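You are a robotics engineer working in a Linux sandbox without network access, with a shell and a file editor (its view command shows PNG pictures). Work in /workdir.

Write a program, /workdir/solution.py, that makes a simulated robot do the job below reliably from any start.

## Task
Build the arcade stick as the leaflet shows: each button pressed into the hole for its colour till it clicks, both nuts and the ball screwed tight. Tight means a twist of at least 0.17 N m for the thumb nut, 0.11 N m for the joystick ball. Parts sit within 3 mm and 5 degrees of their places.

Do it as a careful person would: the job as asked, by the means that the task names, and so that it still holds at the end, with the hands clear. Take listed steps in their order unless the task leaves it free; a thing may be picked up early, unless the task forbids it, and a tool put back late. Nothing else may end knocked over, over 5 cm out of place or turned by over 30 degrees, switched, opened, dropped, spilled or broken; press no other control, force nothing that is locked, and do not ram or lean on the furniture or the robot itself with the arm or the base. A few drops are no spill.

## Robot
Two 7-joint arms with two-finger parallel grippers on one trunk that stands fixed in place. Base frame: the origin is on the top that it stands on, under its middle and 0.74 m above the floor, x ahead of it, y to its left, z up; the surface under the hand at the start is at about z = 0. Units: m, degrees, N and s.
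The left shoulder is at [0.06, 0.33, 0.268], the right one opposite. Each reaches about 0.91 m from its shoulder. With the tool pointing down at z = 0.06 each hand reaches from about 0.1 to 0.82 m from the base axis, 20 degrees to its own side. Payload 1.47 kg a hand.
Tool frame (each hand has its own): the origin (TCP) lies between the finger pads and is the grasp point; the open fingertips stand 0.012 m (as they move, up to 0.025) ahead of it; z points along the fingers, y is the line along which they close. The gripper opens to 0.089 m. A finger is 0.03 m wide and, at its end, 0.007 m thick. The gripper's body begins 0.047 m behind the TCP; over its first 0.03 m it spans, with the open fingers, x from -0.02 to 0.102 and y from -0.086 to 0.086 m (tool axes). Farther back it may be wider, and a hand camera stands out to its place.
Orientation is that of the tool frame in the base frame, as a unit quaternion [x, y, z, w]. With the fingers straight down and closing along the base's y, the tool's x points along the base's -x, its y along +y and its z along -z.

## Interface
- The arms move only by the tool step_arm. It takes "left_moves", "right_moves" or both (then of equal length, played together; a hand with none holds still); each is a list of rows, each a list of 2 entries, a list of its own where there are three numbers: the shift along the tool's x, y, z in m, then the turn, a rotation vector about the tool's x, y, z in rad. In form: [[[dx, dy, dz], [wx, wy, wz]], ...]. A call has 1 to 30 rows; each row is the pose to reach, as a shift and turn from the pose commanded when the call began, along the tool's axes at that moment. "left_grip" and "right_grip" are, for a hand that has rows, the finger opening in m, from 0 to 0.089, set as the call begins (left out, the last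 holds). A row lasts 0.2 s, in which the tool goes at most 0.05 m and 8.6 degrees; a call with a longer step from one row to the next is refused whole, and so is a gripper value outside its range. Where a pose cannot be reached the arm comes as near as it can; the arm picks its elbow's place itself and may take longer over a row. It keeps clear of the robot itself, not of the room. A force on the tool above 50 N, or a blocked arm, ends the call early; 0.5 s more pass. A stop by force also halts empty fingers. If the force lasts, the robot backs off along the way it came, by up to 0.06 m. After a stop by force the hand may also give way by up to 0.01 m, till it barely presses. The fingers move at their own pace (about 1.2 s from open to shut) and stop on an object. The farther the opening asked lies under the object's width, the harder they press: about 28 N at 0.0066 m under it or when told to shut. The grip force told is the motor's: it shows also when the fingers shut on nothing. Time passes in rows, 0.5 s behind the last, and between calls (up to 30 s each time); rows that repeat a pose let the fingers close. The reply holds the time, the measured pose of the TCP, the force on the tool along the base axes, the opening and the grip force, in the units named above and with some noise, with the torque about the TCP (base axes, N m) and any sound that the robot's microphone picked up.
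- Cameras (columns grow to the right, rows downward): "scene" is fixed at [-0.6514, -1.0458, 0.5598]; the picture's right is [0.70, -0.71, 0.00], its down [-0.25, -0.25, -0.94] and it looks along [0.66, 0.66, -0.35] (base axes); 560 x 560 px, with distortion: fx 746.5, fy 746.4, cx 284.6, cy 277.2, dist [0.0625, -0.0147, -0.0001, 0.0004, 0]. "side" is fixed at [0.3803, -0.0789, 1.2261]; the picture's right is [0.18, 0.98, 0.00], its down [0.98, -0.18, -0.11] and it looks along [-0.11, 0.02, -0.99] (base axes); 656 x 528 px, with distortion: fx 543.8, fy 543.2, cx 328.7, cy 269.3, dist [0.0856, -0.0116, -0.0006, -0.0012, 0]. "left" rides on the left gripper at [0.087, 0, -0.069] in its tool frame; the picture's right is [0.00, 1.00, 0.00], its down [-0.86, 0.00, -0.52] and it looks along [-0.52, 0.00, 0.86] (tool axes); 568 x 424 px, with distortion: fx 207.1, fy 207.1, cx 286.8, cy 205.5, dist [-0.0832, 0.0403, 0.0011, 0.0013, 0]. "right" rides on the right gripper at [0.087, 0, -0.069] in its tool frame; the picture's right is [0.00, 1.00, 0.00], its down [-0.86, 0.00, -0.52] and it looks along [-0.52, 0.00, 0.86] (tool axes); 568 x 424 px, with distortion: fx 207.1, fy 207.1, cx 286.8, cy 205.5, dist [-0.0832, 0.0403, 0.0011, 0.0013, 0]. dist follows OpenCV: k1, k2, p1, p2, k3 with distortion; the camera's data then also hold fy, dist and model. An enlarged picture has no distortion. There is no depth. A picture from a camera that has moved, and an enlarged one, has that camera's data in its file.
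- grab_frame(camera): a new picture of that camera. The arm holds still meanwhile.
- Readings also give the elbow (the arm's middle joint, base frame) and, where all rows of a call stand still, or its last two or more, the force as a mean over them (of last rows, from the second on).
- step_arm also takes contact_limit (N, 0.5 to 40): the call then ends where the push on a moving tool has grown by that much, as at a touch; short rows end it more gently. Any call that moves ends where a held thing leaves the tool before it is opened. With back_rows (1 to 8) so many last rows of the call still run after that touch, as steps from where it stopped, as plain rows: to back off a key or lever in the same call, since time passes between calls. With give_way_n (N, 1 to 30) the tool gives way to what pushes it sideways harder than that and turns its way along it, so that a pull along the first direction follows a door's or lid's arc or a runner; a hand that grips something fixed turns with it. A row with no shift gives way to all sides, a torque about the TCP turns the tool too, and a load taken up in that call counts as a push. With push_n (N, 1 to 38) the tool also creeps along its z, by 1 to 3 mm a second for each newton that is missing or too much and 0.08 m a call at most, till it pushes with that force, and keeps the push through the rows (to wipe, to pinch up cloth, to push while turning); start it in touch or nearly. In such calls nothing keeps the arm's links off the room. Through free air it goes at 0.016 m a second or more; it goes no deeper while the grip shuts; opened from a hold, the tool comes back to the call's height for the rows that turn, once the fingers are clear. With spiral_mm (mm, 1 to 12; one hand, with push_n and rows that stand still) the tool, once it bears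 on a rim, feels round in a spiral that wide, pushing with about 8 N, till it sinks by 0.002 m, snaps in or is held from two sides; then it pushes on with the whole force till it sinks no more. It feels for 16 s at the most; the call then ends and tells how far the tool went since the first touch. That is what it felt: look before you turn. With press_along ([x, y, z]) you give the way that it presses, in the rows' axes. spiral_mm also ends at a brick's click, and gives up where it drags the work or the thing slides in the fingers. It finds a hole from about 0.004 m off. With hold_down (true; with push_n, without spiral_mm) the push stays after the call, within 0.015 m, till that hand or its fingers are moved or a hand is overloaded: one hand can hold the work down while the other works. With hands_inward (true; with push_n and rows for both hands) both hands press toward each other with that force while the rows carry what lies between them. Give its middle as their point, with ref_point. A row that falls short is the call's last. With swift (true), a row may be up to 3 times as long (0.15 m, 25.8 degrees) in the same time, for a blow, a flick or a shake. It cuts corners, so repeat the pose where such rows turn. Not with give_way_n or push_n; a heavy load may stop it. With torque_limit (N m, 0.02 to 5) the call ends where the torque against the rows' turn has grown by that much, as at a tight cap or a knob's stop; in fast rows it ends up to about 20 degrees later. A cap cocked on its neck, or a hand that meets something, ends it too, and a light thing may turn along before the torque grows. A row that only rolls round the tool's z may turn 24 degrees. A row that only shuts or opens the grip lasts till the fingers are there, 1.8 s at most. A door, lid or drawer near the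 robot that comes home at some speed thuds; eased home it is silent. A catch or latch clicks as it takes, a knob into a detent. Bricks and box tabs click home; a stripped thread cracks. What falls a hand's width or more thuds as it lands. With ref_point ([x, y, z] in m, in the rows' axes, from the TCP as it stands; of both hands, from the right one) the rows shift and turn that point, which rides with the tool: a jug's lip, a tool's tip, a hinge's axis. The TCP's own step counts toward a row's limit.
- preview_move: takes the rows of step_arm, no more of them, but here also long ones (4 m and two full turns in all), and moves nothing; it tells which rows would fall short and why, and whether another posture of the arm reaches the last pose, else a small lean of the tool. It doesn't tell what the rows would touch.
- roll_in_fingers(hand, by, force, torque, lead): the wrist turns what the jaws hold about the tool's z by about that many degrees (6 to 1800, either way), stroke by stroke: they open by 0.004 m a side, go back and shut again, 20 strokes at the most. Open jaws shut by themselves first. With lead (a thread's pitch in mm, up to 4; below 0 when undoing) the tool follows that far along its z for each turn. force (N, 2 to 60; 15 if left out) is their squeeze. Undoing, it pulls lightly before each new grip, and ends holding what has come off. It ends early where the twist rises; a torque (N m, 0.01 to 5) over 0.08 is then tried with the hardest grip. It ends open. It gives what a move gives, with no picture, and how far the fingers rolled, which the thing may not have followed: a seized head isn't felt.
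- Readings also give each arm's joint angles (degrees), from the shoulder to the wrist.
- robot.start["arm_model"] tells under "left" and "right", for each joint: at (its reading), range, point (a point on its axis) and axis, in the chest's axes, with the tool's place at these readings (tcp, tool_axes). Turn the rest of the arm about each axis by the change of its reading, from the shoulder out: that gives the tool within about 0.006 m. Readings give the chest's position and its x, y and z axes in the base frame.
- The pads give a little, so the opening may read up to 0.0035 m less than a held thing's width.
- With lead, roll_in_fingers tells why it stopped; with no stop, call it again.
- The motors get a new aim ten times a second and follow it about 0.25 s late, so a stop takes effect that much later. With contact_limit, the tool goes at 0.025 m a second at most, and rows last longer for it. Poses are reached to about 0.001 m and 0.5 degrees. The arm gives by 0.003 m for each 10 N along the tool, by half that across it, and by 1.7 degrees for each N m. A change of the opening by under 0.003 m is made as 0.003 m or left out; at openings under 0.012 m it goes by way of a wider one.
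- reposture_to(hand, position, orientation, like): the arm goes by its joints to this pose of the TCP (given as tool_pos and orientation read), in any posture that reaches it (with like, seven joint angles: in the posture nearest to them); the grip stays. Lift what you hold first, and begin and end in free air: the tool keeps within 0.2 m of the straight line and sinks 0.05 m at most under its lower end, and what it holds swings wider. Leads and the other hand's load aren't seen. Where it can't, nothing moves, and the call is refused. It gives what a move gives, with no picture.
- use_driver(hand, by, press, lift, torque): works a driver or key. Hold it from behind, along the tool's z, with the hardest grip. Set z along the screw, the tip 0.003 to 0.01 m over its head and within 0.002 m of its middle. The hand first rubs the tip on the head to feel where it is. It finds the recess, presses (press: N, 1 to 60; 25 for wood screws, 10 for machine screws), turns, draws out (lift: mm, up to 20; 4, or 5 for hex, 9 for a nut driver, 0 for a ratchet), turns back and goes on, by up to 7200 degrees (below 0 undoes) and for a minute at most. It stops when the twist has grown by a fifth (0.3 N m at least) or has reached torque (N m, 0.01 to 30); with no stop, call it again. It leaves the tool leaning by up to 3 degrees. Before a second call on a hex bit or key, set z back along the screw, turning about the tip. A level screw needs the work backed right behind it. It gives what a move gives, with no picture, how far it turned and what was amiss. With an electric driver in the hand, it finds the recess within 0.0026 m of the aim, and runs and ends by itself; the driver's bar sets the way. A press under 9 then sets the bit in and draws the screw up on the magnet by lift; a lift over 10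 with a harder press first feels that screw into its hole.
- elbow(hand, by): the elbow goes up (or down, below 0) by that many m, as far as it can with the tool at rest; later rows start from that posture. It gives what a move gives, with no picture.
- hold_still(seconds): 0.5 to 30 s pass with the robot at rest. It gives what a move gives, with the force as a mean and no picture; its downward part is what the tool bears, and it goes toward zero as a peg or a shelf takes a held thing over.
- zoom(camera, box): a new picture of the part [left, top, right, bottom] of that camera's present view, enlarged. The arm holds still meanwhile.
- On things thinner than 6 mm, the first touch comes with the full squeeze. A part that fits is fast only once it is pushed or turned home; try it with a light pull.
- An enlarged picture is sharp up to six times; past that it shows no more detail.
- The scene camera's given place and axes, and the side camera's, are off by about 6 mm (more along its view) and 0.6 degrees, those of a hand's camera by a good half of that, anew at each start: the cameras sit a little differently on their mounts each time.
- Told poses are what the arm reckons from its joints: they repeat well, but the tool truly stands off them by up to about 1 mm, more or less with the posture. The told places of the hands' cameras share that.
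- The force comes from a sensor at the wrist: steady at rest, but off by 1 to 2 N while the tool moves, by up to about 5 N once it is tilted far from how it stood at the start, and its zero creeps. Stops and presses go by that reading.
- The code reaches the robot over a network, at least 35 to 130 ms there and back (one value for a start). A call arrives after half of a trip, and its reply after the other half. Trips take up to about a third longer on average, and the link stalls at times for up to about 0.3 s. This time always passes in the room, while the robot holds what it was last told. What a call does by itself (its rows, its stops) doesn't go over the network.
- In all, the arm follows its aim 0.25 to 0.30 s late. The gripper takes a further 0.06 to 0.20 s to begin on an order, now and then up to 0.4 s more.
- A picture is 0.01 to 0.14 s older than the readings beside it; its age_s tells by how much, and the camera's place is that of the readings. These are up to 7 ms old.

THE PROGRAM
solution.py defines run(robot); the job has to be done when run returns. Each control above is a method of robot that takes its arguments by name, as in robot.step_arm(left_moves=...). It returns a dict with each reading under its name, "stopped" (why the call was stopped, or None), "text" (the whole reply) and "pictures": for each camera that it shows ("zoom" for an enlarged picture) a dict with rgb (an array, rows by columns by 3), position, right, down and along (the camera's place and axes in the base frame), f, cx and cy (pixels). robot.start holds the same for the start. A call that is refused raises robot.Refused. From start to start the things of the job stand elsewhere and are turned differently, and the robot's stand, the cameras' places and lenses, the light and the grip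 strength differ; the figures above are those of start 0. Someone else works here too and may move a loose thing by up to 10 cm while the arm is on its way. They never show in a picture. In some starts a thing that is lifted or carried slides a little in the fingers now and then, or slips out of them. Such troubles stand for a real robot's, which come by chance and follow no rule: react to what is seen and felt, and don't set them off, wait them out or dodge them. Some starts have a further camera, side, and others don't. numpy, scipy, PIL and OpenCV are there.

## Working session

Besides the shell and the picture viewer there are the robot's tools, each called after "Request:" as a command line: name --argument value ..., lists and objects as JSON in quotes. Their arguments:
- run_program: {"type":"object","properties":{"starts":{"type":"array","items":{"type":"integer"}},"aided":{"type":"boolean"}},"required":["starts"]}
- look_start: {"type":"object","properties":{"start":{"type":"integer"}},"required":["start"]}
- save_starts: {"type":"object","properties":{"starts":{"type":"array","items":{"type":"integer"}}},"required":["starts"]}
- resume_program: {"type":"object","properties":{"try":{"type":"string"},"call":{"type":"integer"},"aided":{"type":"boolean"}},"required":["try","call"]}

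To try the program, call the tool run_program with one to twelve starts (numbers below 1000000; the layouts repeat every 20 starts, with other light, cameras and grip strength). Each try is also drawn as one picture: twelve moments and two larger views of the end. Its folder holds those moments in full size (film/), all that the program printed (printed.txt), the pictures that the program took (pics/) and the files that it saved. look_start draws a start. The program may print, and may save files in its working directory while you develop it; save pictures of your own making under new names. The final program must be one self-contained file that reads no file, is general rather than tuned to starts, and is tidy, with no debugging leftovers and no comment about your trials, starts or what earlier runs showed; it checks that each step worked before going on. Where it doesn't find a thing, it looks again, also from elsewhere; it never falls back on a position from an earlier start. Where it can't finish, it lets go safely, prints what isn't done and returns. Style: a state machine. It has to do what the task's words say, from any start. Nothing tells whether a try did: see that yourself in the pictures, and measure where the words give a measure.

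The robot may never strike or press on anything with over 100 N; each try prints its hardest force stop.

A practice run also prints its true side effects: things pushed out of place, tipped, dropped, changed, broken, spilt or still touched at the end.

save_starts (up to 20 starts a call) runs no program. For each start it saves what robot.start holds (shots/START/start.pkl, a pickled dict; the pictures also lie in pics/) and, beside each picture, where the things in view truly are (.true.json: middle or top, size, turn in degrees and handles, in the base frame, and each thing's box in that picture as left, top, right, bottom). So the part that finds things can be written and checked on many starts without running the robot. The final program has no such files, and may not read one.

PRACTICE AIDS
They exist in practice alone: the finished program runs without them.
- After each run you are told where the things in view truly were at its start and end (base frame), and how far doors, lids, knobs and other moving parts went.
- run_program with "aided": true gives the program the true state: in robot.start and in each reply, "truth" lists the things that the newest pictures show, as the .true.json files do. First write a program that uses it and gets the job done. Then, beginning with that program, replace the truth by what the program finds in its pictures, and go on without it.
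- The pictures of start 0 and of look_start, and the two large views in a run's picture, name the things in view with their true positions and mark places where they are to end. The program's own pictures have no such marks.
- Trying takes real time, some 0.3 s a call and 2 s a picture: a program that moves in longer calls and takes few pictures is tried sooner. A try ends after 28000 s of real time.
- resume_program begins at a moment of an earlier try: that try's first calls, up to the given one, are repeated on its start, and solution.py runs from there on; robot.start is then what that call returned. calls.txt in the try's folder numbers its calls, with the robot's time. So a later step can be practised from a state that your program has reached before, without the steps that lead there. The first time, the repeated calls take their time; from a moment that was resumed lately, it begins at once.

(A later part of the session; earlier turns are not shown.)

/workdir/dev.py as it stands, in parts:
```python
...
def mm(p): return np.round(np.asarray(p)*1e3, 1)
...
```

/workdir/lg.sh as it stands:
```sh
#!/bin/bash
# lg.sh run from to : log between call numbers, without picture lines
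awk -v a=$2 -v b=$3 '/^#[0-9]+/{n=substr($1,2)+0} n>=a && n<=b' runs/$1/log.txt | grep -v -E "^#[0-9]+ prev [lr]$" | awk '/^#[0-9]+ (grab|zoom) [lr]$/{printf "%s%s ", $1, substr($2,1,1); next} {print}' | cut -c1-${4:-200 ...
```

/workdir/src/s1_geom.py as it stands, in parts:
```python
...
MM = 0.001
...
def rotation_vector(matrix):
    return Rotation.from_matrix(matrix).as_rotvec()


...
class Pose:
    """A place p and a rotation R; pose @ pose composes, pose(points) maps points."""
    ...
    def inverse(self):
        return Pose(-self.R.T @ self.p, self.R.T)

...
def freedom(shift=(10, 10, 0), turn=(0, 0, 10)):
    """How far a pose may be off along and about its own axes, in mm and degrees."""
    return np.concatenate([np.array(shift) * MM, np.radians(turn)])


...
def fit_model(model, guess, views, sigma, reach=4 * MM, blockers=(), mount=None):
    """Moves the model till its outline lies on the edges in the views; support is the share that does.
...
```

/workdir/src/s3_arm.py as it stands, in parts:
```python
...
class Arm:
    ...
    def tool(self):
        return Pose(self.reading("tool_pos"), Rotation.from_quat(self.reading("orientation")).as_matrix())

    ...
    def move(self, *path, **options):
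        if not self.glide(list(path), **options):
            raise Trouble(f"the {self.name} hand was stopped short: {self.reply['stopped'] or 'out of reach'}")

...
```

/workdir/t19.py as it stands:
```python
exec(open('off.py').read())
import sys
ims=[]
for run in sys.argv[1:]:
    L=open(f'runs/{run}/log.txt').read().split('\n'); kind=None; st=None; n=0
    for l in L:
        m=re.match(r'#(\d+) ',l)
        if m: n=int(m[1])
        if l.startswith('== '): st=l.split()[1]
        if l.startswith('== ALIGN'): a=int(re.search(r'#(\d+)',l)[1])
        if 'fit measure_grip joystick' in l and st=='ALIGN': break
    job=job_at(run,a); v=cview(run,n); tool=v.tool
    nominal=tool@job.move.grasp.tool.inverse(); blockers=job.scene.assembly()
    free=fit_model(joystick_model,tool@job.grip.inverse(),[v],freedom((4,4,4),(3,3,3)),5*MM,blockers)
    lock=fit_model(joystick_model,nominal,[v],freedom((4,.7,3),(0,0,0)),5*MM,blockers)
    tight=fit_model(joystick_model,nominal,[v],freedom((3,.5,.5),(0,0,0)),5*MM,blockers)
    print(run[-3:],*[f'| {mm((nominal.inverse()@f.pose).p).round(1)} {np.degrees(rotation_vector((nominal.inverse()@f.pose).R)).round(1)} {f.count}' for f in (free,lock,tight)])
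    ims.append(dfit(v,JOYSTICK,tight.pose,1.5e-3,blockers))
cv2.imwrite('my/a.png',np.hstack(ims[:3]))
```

View /workdir/my/a.png

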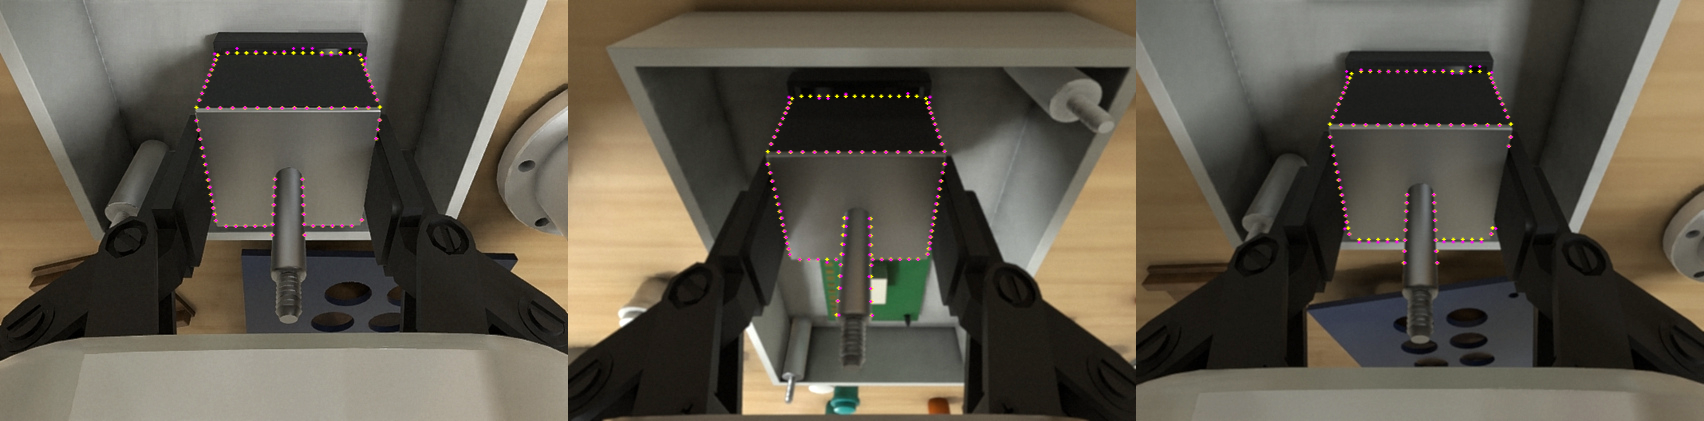

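```bash
cd /workdir && cat >> t19.py <<'E'
for dz in (0,6,12):
    g=tool@Pose([0,0,dz*MM])@job.move.grasp.tool.inverse()
    for fr in (freedom((4,.7,3),(0,0,0)),freedom((4,.7,3),(0,8,0))):
        f=fit_model(joystick_model,g,[v],fr,5*MM,blockers); print(dz,mm((nominal.inverse()@f.pose).p).round(1),np.degrees(rotation_vector((nominal.inverse()@f.pose).R)).round(1),f.count,round(f.support,2))
E
python3 t19.py 063_start177; grep -n "def best_fit" -A12 src/s1_geom.py src/s4_see.py | cut -d- -f3- ; grep -n "def identify" -A32 src/s4_see.py | cut -d- -f2-
```

```text
177 | [-3.5  1.7  3.5] [ 1.6 -2.3  0.8] 39 | [2.1 0.3 0.1] [-0. -0. -0.] 38 | [2.1 0.3 0.1] [-0. -0. -0.] 39
0 [2.1 0.3 0.1] [-0. -0. -0.] 38 0.41
0 [-2.1  0.1  2.7] [ 0.  -7.7  0. ] 52 0.5
6 [  2.2   0.2 -14.2] [-0. -0. -0.] 72 0.9
6 [  1.9   0.3 -14. ] [ 0.   0.2 -0. ] 72 0.9
12 [  2.3   0.2 -14.3] [-0. -0. -0.] 78 0.88
12 [  1.9   0.3 -14.1] [-0.   0.2  0. ] 72 0.9
src/s4_see.py:116:def best_fit(model, guesses, views, sigma, reach, blockers=()):
    fits = (fit_model(model, guess, views, sigma, reach, blockers) for guess in guesses)
    return max(fits, key=lambda fit: fit.count, default=Fit(Pose(), 0.0, 0))


def either_way(pose):
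    return [pose, pose @ flat(0, 0, 0, 180)]


def lying_freedom(kind, pose):
    """How far a part at rest may be from where it is thought to be."""
    spin = 0 if kind in SMALL_KINDS else 4
    if kind is BOARD or 2 < pose.tilt < 178:
209:def identify(view, place, levels, lost, blockers=()):
    """The part that an enlarged view shows at that place, or None.

    levels holds the kinds that it may be, with the heights that they may rest on. Only the lost kind may have toppled."""
    best, best_score = None, 0.45 if lost in levels and lost.hue != "grey" else 0.6
    for group, kind in itertools.product(range(3), levels):
        for weight, ways in attitudes(kind)[group:group + 1] if group == 0 or kind is lost else []:
            for (yaw, tilt), level in itertools.product(ways, levels[kind]):
                if weight <= best_score:
                    break
                guess = kind.resting(UP * level * MM, yaw, tilt)
                shown = guess(kind.middle)[2] + (4 * MM if kind in (THUMB_NUT, JOYSTICK) else 0)
                guess = guess.shifted(view.on_plane(view.project(place), shown) * [1, 1, 0])
                fit = fit_model(kind.model, guess, [view], rest_freedom(kind, tilt), 7 * MM, blockers)
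                if fit.count > 20 and fit.support * weight > best_score:
                    best, best_score = Part(kind, fit.pose), fit.support * weight
    return best


def likeliest(model, guesses, view):
    """Slides each guess about, to where its outline matches the view best; gives the best of them."""
    shifts = Grid((-0.06, -0.06), (0.061, 0.061), 4 * MM).points().reshape(-1, 3)
    ranked = []
    for guess in guesses:
        slides, drops = view.project(guess.p + shifts) - view.project(guess.p), []
        for edges in model(guess.inverse()(view.pose.p)):
            pixels, _, normals, scale = (column[edges.valid] for column in crossings(view, guess, edges))
            if len(pixels):
                across = pixels[:, None] + (normals * scale[:, None])[:, None] * np.array([[-4], [4]]) * MM
                level = edges.contrast(view.colours(across + slides[:, None, None]))
                drop = level[:, :, 0] - level[:, :, 1]
                drops.append(np.linalg.norm(drop, axis=-1) if drop.ndim == 3 else drop)
        scores = np.clip(np.hstack(drops), 0, 8).mean(axis=1)
```

```bash
cd /workdir && ./lg.sh 063_start178 620 656 200 | grep -v "^#[0-9]* prev" | cut -c1-200 | grep -v "fit " | tail -42; grep -n "^def blobs" -A24 src/s4_see.py | cut -d- -f2-
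```

```text
#620z == CHOOSE after #620 
== APPROACH after #620 purple button right cost 9.7 seats False stance 0/0 from [ 340.1 -102.2   10.6] yaw -103.7 tilt 82.7 to [ 310. -120.    0.] yaw -13.4 tilt 0.0
#621 1065s step r grip=0.053 p 340.8,-55.4,199.5 q 42,-13,2,135,0,57,0 F -1,0,-0 w 52.8/0 
#622 1066s repo r  p 345.5,-79.8,199.9 q 40,-15,1,138,0,58,-35 F -0,0,-0 w 52.8/0 
#624 1068s step r  p 345.1,-80.1,120.6 q 40,-8,2,145,0,43,-35 F -0,0,0 w 52.8/0 
== LOCATE after #624 
#627 1073s step r lim=8 p 345.6,-79.7,67.4 q 40,0,2,147,1,32,-35 F -0,0,-0 w 52.8/0 
== PICK after #628 
#629 1076s step r lim=6 p 345.9,-79.7,33.6 q 39,6,2,148,0,26,-35 F -0,0,0 w 52.8/0 
#630 1077s step r grip=0.0 p 346.0,-79.3,33.7 q 39,6,2,148,1,26,-35 F 0,0,0 w 33.3/29 
#631 1078s step r lim=12 p 346.1,-79.3,40.1 q 39,5,2,148,1,27,-35 F 0,0,0 w 33.3/28 
== CARRY after #632 
#634 1084s step r  p 328.1,-121.8,39.3 q 34,-1,4,156,0,25,-123 F -0,0,0 w 33.3/28 
#635 1088s step r  p 328.5,-122.0,45.2 q 15,51,0,98,30,107,-166 F -2,0,18 w 33.3/28 
!! TROUBLE carry the right hand was stopped short: out of reach
== RECOVER after #635 foot [ 3.   2.9 18.9]
#636 1089s step r lim=8 p 329.5,-122.4,48.2 q 15,52,0,96,30,109,-165 F 3,2,6 w 33.3/28 
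== CARRY after #636 
#638 1093s step r  p 281.8,-164.9,197.3 q 12,25,-0,114,28,119,-162 F 0,-0,-0 w 33.3/28 
!! TROUBLE carry the right hand was stopped short: out of reach
== RECOVER after #638 foot [299.1 220.7 171.9]
#639 1094s step r lim=8 p 281.8,-165.0,203.2 q 11,25,-0,114,28,120,-162 F -0,-0,-0 w 33.3/28 
== CARRY after #639 
#641 1097s step r  p 346.0,-227.8,66.6 q -0,43,-9,111,37,107,-170 F 0,-0,-0 w 0.0/17 stopped in row 11 (right hand): the held thing left the tool
!! TROUBLE carry the right hand was stopped short: stopped in row 11 (right hand): the held thing left the tool; the commanded pose is now the measured one
== RECOVER after #641 foot [  58.2 -283.    41.2]
#642 1099s step r grip=0.0403 p 346.0,-228.0,66.5 q -0,43,-9,111,37,107,-170 F 0,-0,0 w 40.0/0 
#643 1101s step r  p 345.4,-227.4,126.5 q -1,34,-9,114,37,112,-166 F 0,0,-0 w 40.0/0 
== SEARCH after #643 
#645 1102s step r  p 331.5,-233.0,200.1 q -2,23,-9,118,36,118,-161 F 0,0,-0 w 40.0/0 
#646 1106s repo r  p 333.3,-216.9,200.1 q 22,-34,0,152,0,62,-1 F -0,0,0 w 40.0/0 
#647g #648z #649z >>  add thumb nut [ 237.5 -175.4   17.8] yaw 0.0 tilt 0.0
#650z #651z #652 1113s repo r  p 333.1,-216.6,199.8 q 24,-34,-1,152,-1,62,-119 F -0,0,-0 w 40.0/0 
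#653g #654z #655 1121s repo r  p 333.3,-216.7,199.6 q 22,-34,1,152,1,62,120 F -0,0,-0 w 40.0/0 
#656g 
170:def blobs(view, grid, level, bodies):
    """Patches of one hue on the table or on the panel, other than these bodies, as (hue, place, area in square mm)."""
    z = level + (3 if level else 15) * MM
    rgb, seen = grid.picture(view, z)
    grown = [(pose, [solid.grown(2 * MM) for solid in solids]) for pose, solids in bodies]
    free = seen & ~behind(grid.points(z), view.pose.p, grown)
    masks = blob_masks(rgb, on_table=level == 0)
    for hue in ("orange", "teal", "purple", "red", "grey"):
        count, labels, stats, centres = cv2.connectedComponentsWithStats(
            cv2.morphologyEx(np.uint8(masks[hue] & free), cv2.MORPH_OPEN, disc(2)))
        for k in range(1, count):
            area = stats[k, cv2.CC_STAT_AREA] * 4
            if not {"red": 100, "grey": 250}.get(hue, 400) < area < (6000 if hue == "grey" else 3000):
                continue
            blob = np.uint8(labels == k)
            ring = cv2.dilate(blob, disc(6)) > cv2.dilate(blob, disc(2))
            if seen[ring].mean() > 0.9 and (level > 0 or (masks["wood"] | ~free)[ring].mean() > 0.4):
                yield hue, np.append(grid.place(*centres[k]), z), area


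def attitudes(kind):
    """Groups of (yaw, tilt) in which a part may rest, the likeliest first, each with a weight."""
    if kind is JOYSTICK:
        return [(1.0, [(yaw, 0) for yaw in range(0, 90, 15)])]
    if kind is BALL:
```

```bash
cd /workdir && wc -l src/* && cat build.py && cat sub.py
```

```text
   488 src/s1_geom.py
   277 src/s2_models.py
   268 src/s3_arm.py
   299 src/s4_see.py
   112 src/s5_scene.py
   281 src/s6_plan.py
   203 src/s7_pilot.py
   567 src/s8_job.py
  2495 total
"""build.py dev|final [run_dir call [hook.py]]: concatenates the sources into solution.py"""
import sys,glob,pickle,base64,zlib,os
mode=sys.argv[1]
hooks=[a for a in sys.argv[2:] if a.endswith('.py')]; args=[a for a in sys.argv[2:] if not a.endswith('.py')]
s=''.join(open(f).read() for f in sorted(glob.glob('src/s*.py'))+([] if mode=='final' else ['dev.py'])+hooks)
if args:
    d=args[0].rstrip('/'); st={'call':int(args[1])}
    first=sorted(glob.glob('runs/*_start'+d.split('_start')[1]+'/start.pkl'))[-1]
    st['start']=pickle.loads(zlib.decompress(open(first,'rb').read()))
    st['state']=open(f'{d}/state{int(args[1]):04d}.pkl','rb').read()
    s=s.replace('STATE = None','STATE = pickle.loads(zlib.decompress(base64.b64decode(%r)))'%base64.b64encode(zlib.compress(pickle.dumps(st))))
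open('solution.py','w').write(s); compile(s,'solution.py','exec'); print(len(s.split('\n')),'lines')
def sub(f,a,b,n=1):
    import glob
    f=glob.glob('src/'+f+'*.py')[0] if not f.endswith('.py') else f
    s=open(f).read(); assert s.count(a)==n,(f,a,s.count(a)); open(f,'w').write(s.replace(a,b))
```

```bash
cd /workdir && cat src/s6_plan.py
```

```text
# ---------------------------------------------------------------- which arm takes a part how, and by which way

PANEL_HOLE_PAIRS = [((-15, 5), (61, -20)), ((-15, 5), (23, -20)), ((-15, 5), (-15, -35)), ((-15, -35), (23, 20))]
LEANS = (0, -15, -30, 25, 60)  # from the camera nearly on the table to the gripper's back nearly on it
BY_THE_SHAFT = (9, 57)  # girth and waist, for a joystick that has fallen
RELAY_COST = 3.0
THREAD_STROKE = 160
COLUMN_BERTH = 80 * MM  # the robot keeps its hand this far from the axis of the arm's base


@dataclass
class Grasp:
    """The tool's pose in the part's frame; the fingers' opening round the part, on it, and as ordered for the grip."""
    tool: Pose
    opening: float
    width: float
    cost: float = 0.0
    can_seat: bool = True
    stance: Stance = USUAL  # it can't be changed with the part in the hand
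    shut: float = 0.0


@dataclass
class Move:
    arm: Arm
    grasp: Grasp
    start: Pose
    goal: Pose
    cost: float
    seats: bool = True


def pinch(frame, width, cost=0.0, can_seat=True):
    """The grasp that has the middle between the fingertips at frame."""
    return Grasp(frame @ Pose([0, 0, -fingertips(width)]), width + 20 * MM, width, cost, can_seat)


def panel_grasps(pose):
    """The leaning fingers dip a corner each into two holes."""
    depth = min(10.5 * MM, pose.p[2] + 2 * MM)
    for pair in PANEL_HOLE_PAIRS:
        for a, b in (np.array(pair) * MM, np.array(pair[::-1]) * MM):
            span = gap(a, b)
            tool = tool_at([*(a + b) / 2, -depth], heading(b - a) + 90, 45) @ Pose([15 * MM, 0, -fingertips(span - 30 * MM)])
            for swing in (0, 30, -30, 60, -60):
                cost = 0.05 / span + abs(swing) / 60
                yield Grasp(tool, span - 9 * MM, span - 27 * MM, cost, True, elbow_up(swing), span - 37 * MM)


def leaning_grasps(part, yaw, girth, waist):
    """The fingers take the part at its waist with their lower corner, which stays off what the part rests on."""
    kind = part.kind
    tilt = part.pose.tilt if kind is not BOARD and part.pose.tilt > 2 else 0
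    support = part.pose(UP * CARD.z1)[2] if kind is BOARD else part.skin[:, 2].min()
    depth = part.pose(UP * waist * MM)[2] - support - 1.5 * MM
    from_tip = np.clip(0.45 * depth, 3.5 * MM, 7 * MM)
    for lean, side in itertools.product(LEANS, (1, -1) if 0 < tilt < 178 else (1,)):
        sine, cosine = abs(np.sin(np.radians(lean))), np.cos(np.radians(lean))
        from_edge = min(15 * MM, (depth - from_tip * cosine) / max(sine, 1e-6))
        if from_edge > 3 * MM and (lean or tilt):
            frame = tool_at(UP * waist * MM, yaw, lean - side * tilt) @ Pose([np.sign(lean) * (15 * MM - from_edge), 0, from_tip])
            yield pinch(frame, girth * MM, 0.5 + abs(lean) / 100, False)


def grasps(part):
    kind = part.kind
    if kind is PANEL:
        yield from panel_grasps(part.pose)
        return
    for yaw in (0, 180) if kind is BOARD else (0,):
        yield pinch(tool_at(UP * kind.tips * MM, yaw), kind.width * MM)
        yield from leaning_grasps(part, yaw, kind.girth, kind.waist)
    if kind is JOYSTICK and part.pose.tilt > 2:
        yield from leaning_grasps(part, 0, *BY_THE_SHAFT)
    for yaw in (90, 270) if kind is BOARD else ():
        yield pinch(tool_at(UP * kind.tips * MM, yaw), 2 * BLOCK.half[0], 0.5)
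    if kind in SMALL_KINDS and 60 < part.pose.tilt < 120:
        length = kind.skin[:, 2].max()
        for side in (1, -1):
            by_its_ends = Pose([5 * MM, 0, length / 2], np.array([[0, side, 0], [0, 0, side], [1, 0, 0]]).T)
            yield pinch(by_its_ends, length, 1.0, False)


def release_opening(kind, grasp):
    """Just wide enough to let go."""
    return grasp.opening - 3 * MM if kind is PANEL else grasp.width + (12 if kind in (BOARD, JOYSTICK) else 7) * MM


def on_thread(part, seat):
    return part.kind in TIGHT and gap(part.pose.p, seat.p) < 5 * MM and part.pose.tilt < 10


def ramp(value, scale):
    return np.maximum(0.0, value / scale) ** 2


class Planner:
    """Chooses the arm, the grasp and the place to bring a part to."""

    def __init__(self, arms, scene):
        self.arms, self.scene = arms, scene
        self.failed = []

    def other(self, arm):
        return next(other for other in self.arms if other is not arm)

    def distance_cost(self, arm, point):
        radius, apart = gap(point, arm.base), gap(point, self.other(arm).base)
        return (ramp(0.22 - radius, 0.05) + ramp(0.125 - radius, 0.004) + ramp(radius - 0.55, 0.06)
                + ramp(0.26 - apart, 0.035) + ramp(0.21 - apart, 0.012))

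    def strain(self, arm, tool, stance, screws):
        """How awkward a pose is for an arm; one that screws needs room to turn to the right."""
        cost, turn = self.distance_cost(arm, tool([0, 0, -0.2])), arm.bearing(tool)[2]
        over = stance == TURNED_OVER
        q = None if cost > 12 or over and (tool.tilt < 165 or not -140 < turn < 25) else arm.chain.posture(tool, stance)
        if q is None and stance == USUAL and not screws and gap(tool.p, arm.base) < 0.22:
            q, cost = arm.chain.posture(tool, elbow_up(60)), cost + 2 * RELAY_COST  # folded up tight, the arm swings its elbow out
        if q is None:
            return np.inf
        if screws:
            cost += ((turn - (15 if over else THREAD_STROKE / 2)) / 20) ** 2
        tried = [difference(tool, pose) for who, pose in self.failed if who is arm]
        return (cost + (1.5 if over else ramp(abs(q[4]) - 70, 60)) + (q[6] / 150) ** 4
                + sum(10.0 for distance, angle in tried if distance < 25 * MM and angle < 20))

    def best_pose(self, arm, grasp, poses, bodies, slack=0.5 * MM, screws=False):
        """The cost and the best of these poses of a part. The fingers may reach a few times slack below the table."""
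        tools = [pose @ grasp.tool for pose in poses]
        skin = gripper_skin(grasp.opening)
        points = np.array([tool(skin) for tool in tools])
        costs = ramp(-points[..., 2].min(axis=1), slack)
        costs[costs > 6] = np.inf
        known, unknown = self.scene.clearance(points[costs < np.inf], bodies)
        costs[costs < np.inf] += 4 * np.exp(-known / (3 * MM)) + 4 * np.exp(-unknown / (12 * MM))
        costs += ramp(np.array([abs(tool.R[2, 1]) for tool in tools]) - 0.2, 0.15)
        costs += ramp(COLUMN_BERTH - gap(points, arm.base).min(axis=1), 5 * MM)
        best = (np.inf, poses[0])
        for k in np.argsort(costs):
            if costs[k] < best[0]:
                best = min(best, (costs[k] + self.strain(arm, tools[k], grasp.stance, screws), poses[k]), key=lambda entry: entry[0])
        return best

    def moves(self, arm, part, goals, seats):
        """The ways of bringing a part to one of the goals in one grip."""
        kind, bodies = part.kind, self.scene.bodies(but=part)
        choices = [grasp for grasp in grasps(part) if grasp.can_seat or not seats]
        if kind is not PANEL and min(gap(part.pose.p, arm.base), gap(goals[0].p, arm.base)) < 0.23:
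            choices += [replace(grasp, stance=TURNED_OVER) for grasp in choices]
        for grasp in choices:
            first, start = self.best_pose(arm, grasp, kind.same_poses(part.pose), bodies)
            if first < np.inf:
                slim = replace(grasp, opening=release_opening(kind, grasp))
                second, end = self.best_pose(arm, slim, goals, bodies, 5 * MM, seats and kind in TIGHT)
                if second < np.inf and (kind is not PANEL or self.same_posture(arm, grasp, start, end)):
                    yield Move(arm, grasp, start, end, first + second + grasp.cost, seats)

    @staticmethod
    def same_posture(arm, grasp, start, end):
        """Whether the wrist needn't turn over between the two."""
        a, b = (arm.chain.posture(pose @ grasp.tool, grasp.stance) for pose in (start, end))
        return abs(a[2] - b[2]) < 20 and abs(a[4] - b[4]) < 130 and abs(a[6] - b[6]) < 170

    def rest_for(self, part, arm, then):
        """A free place where arm can put the part down and then can take it up; a toppled part needs more room."""
        places, room = self.scene.free_places(part.kind.radius + 20 * MM, part)
        toppled = part.pose.tilt > 45
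        costs = (self.distance_cost(arm, places) + self.distance_cost(then, places) + gap(places, part.pose.p)
                 + gap(places, self.scene.case.p) + ramp(0.05 + 0.04 * toppled - room, 0.03)
                 + toppled * ramp(0.36 - gap(places, arm.base), 0.05))
        return flat(*places[np.argmin(costs)], self.scene.case.yaw) if len(places) else None

    def rest_near(self, part, arm, grasp):
        """A free place and turn for putting down a part that is in the hand."""
        rest = self.rest_for(part, arm, arm)
        cost, pose = (np.inf, None) if rest is None else self.best_pose(
            arm, grasp, part.kind.same_poses(rest), self.scene.bodies(), 5 * MM)
        return pose if cost < np.inf else part.pose

    def relays(self, part, seat):
        """Moves that put the part down again: within better reach, upright, or on its side on the way to that."""
        kind = part.kind
        then = min(self.arms, key=lambda arm: self.distance_cost(arm, seat.p))
        for arm in self.arms:
            rest = self.rest_for(part, arm, then)
            if rest is None:
                continue
            moved = Part(kind, rest)
            onward = min((move.cost for move in self.moves(then, moved, kind.same_poses(seat), True)), default=np.inf)
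            is_hard_to_retake = kind is DUST_WASHER
            choices = [(RELAY_COST * (4 if is_hard_to_retake else 1), kind.same_poses(rest))]
            if part.pose.tilt > 45:
                across = heading(rest.p - arm.base) + np.array([90, -90])
                choices.append((5 * RELAY_COST, [kind.resting(rest.p, yaw, 90) @ flat(0, 0, 0, spin)
                                                 for yaw in across for spin in (0, 180)]))
            for extra, goals in choices:
                for move in self.moves(arm, part, goals, False):
                    yield replace(move, cost=move.cost + extra + onward)

    def plan(self, part, goal, seats=True):
        """The best next move for a part on its way to a goal."""
        options = [move for arm in self.arms for move in self.moves(arm, part, part.kind.same_poses(goal), seats)]
        awkward = min((move.cost for move in options), default=np.inf) > RELAY_COST
        if awkward and part.kind is not PANEL and not on_thread(part, goal):
            options += self.relays(part, goal)
        return min((move for move in options if move.cost < np.inf), key=lambda move: move.cost, default=None)


class Router:
    """Finds ways for the hand. They are made of knots: azimuth and radius round the arm's base, and share of the turn."""

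    def __init__(self, planner):
        self.planner, self.scene, self.grid = planner, planner.scene, planner.scene.grid

    def routes(self, arm, end, load=None):
        """Lists of poses from the arm's aim to end, the best first. load is a held part and the tool's pose in its frame.

        A held part stays low and off holes and other parts, so that it comes to no harm if it falls. A large one
        has more room under it, as it can sag a long way in the fingers."""
        part, grip = load or (None, None)
        skin, tops = gripper_skin(arm.width), self.scene.tops(but=part)
        ways = [self.ring_way(arm, end, 0.0, 1.0), self.ring_way(arm, end, 0.26, 0.40)]
        if part is None:
            tops = np.maximum(tops, max((other.skin[:, 2].max() for other in self.scene.loose), default=0.0)) + 7 * MM
        else:
            skin = np.concatenate([skin, grip.inverse()(part.kind.skin)])
            ways += [self.safe_way(arm, end, part.kind.radius, tops)] * (part.kind is not PANEL)
        margin = (5 if part is None or part.kind in SMALL_KINDS else 14) * MM
        tops = cv2.dilate(np.where(tops > 0.3, 0.07, tops), disc(3)) + margin
        paths = [self.lifted(self.sweep(arm, arm.aim, end, knots), skin, tops, part is None) + [end] for knots in ways]
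        peaks = [max(pose.p[2] for pose in path) for path in paths]
        return paths[2:] + (paths[:2] if peaks[0] < peaks[1] + 30 * MM else paths[1::-1])

    @staticmethod
    def ring_way(arm, end, inner, outer):
        """In or out to a ring between these radii, round it, and on to end."""
        (azimuth0, radius0, _), (azimuth1, radius1, _) = arm.bearing(arm.aim), arm.bearing(end)
        ring0, ring1 = np.clip([radius0, radius1], inner, outer)
        return np.array([[azimuth0, radius0, 0], [azimuth0, ring0, 0], [azimuth1, ring1, 1], [azimuth1, radius1, 1]])

    def safe_way(self, arm, end, radius, tops):
        """The way along which a part of that radius would fall least far."""
        cover = disc((max(radius, 22 * MM) + 20 * MM) / self.grid.step)
        needed = np.maximum(cv2.dilate(tops, cover), cv2.dilate(tops, disc(0.13 / self.grid.step)) - 0.08)
        fall = needed - cv2.erode(tops, cover)
        cost = 1 + fall / (6 * MM) + 5 * np.minimum(self.planner.distance_cost(arm, self.grid.xy), 100)
        places = uniform_filter1d(self.grid.cheapest_way(cost, arm.aim.p, end.p), 5, axis=0, mode="nearest")
        places = np.vstack([arm.aim.p[:2], places[4:-3:4], end.p[:2]]) - arm.base[:2]
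        return np.column_stack([heading(places.T), gap(places, [0, 0]), np.linspace(0, 1, len(places))])

    def sweep(self, arm, start, end, knots):
        """Poses at short steps along the knots.

        A tool that changes its lean points down on the way; one that keeps leaning far turns the short way."""
        leans = [Pose(R=about_z(-tool_yaw(pose)) @ pose.R) for pose in (start, end)]
        if difference(*leans)[1] > 20:
            first, last = (tool_at(pose.p, tool_yaw(pose)) for pose in (start, end))
            return ([between(start, first, k / 6) for k in range(6)] + self.sweep(arm, first, last, knots)
                    + [between(last, end, k / 6) for k in range(1, 7)])
        (azimuth0, _, turn0), (azimuth1, _, turn1) = arm.bearing(start), arm.bearing(end)
        if start.R[2, 2] > -0.8:
            turn1 = turn0 + azimuth0 - azimuth1 + wrap(tool_yaw(end) - tool_yaw(start))
        turning = abs(turn1 - turn0) + difference(*leans)[1]
        poses = [start]
        for a, b in zip(knots, knots[1:]):
            swing, stretch, share = np.abs(b - a)
            count = int(np.ceil(max(np.hypot(np.radians(swing) * max(a[1], b[1]), stretch) / 0.024, (swing + share * turning) / 8)))
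            for azimuth, radius, share in np.linspace(a, b, count + 1)[1:]:
                place = arm.polar(azimuth, radius, start.p[2] + (end.p[2] - start.p[2]) * share).p
                poses.append(Pose(place, about_z(azimuth + 180 + turn0 + (turn1 - turn0) * share) @ between(*leans, share).R))
        return poses

    def lifted(self, poses, skin, tops, no_lower):
        """The poses, each at the height at which these points of the hand clear the tops."""
        points = np.array([pose(skin) for pose in poses])
        heights = np.array([pose.p[2] for pose in poses])
        needed = maximum_filter1d(heights + (self.grid.read(tops, points) - points[..., 2]).max(axis=1), 3)
        needed = np.maximum(needed, heights) if no_lower else needed
        return [pose.raised(height - pose.p[2]) for pose, height in zip(poses, needed)]
```

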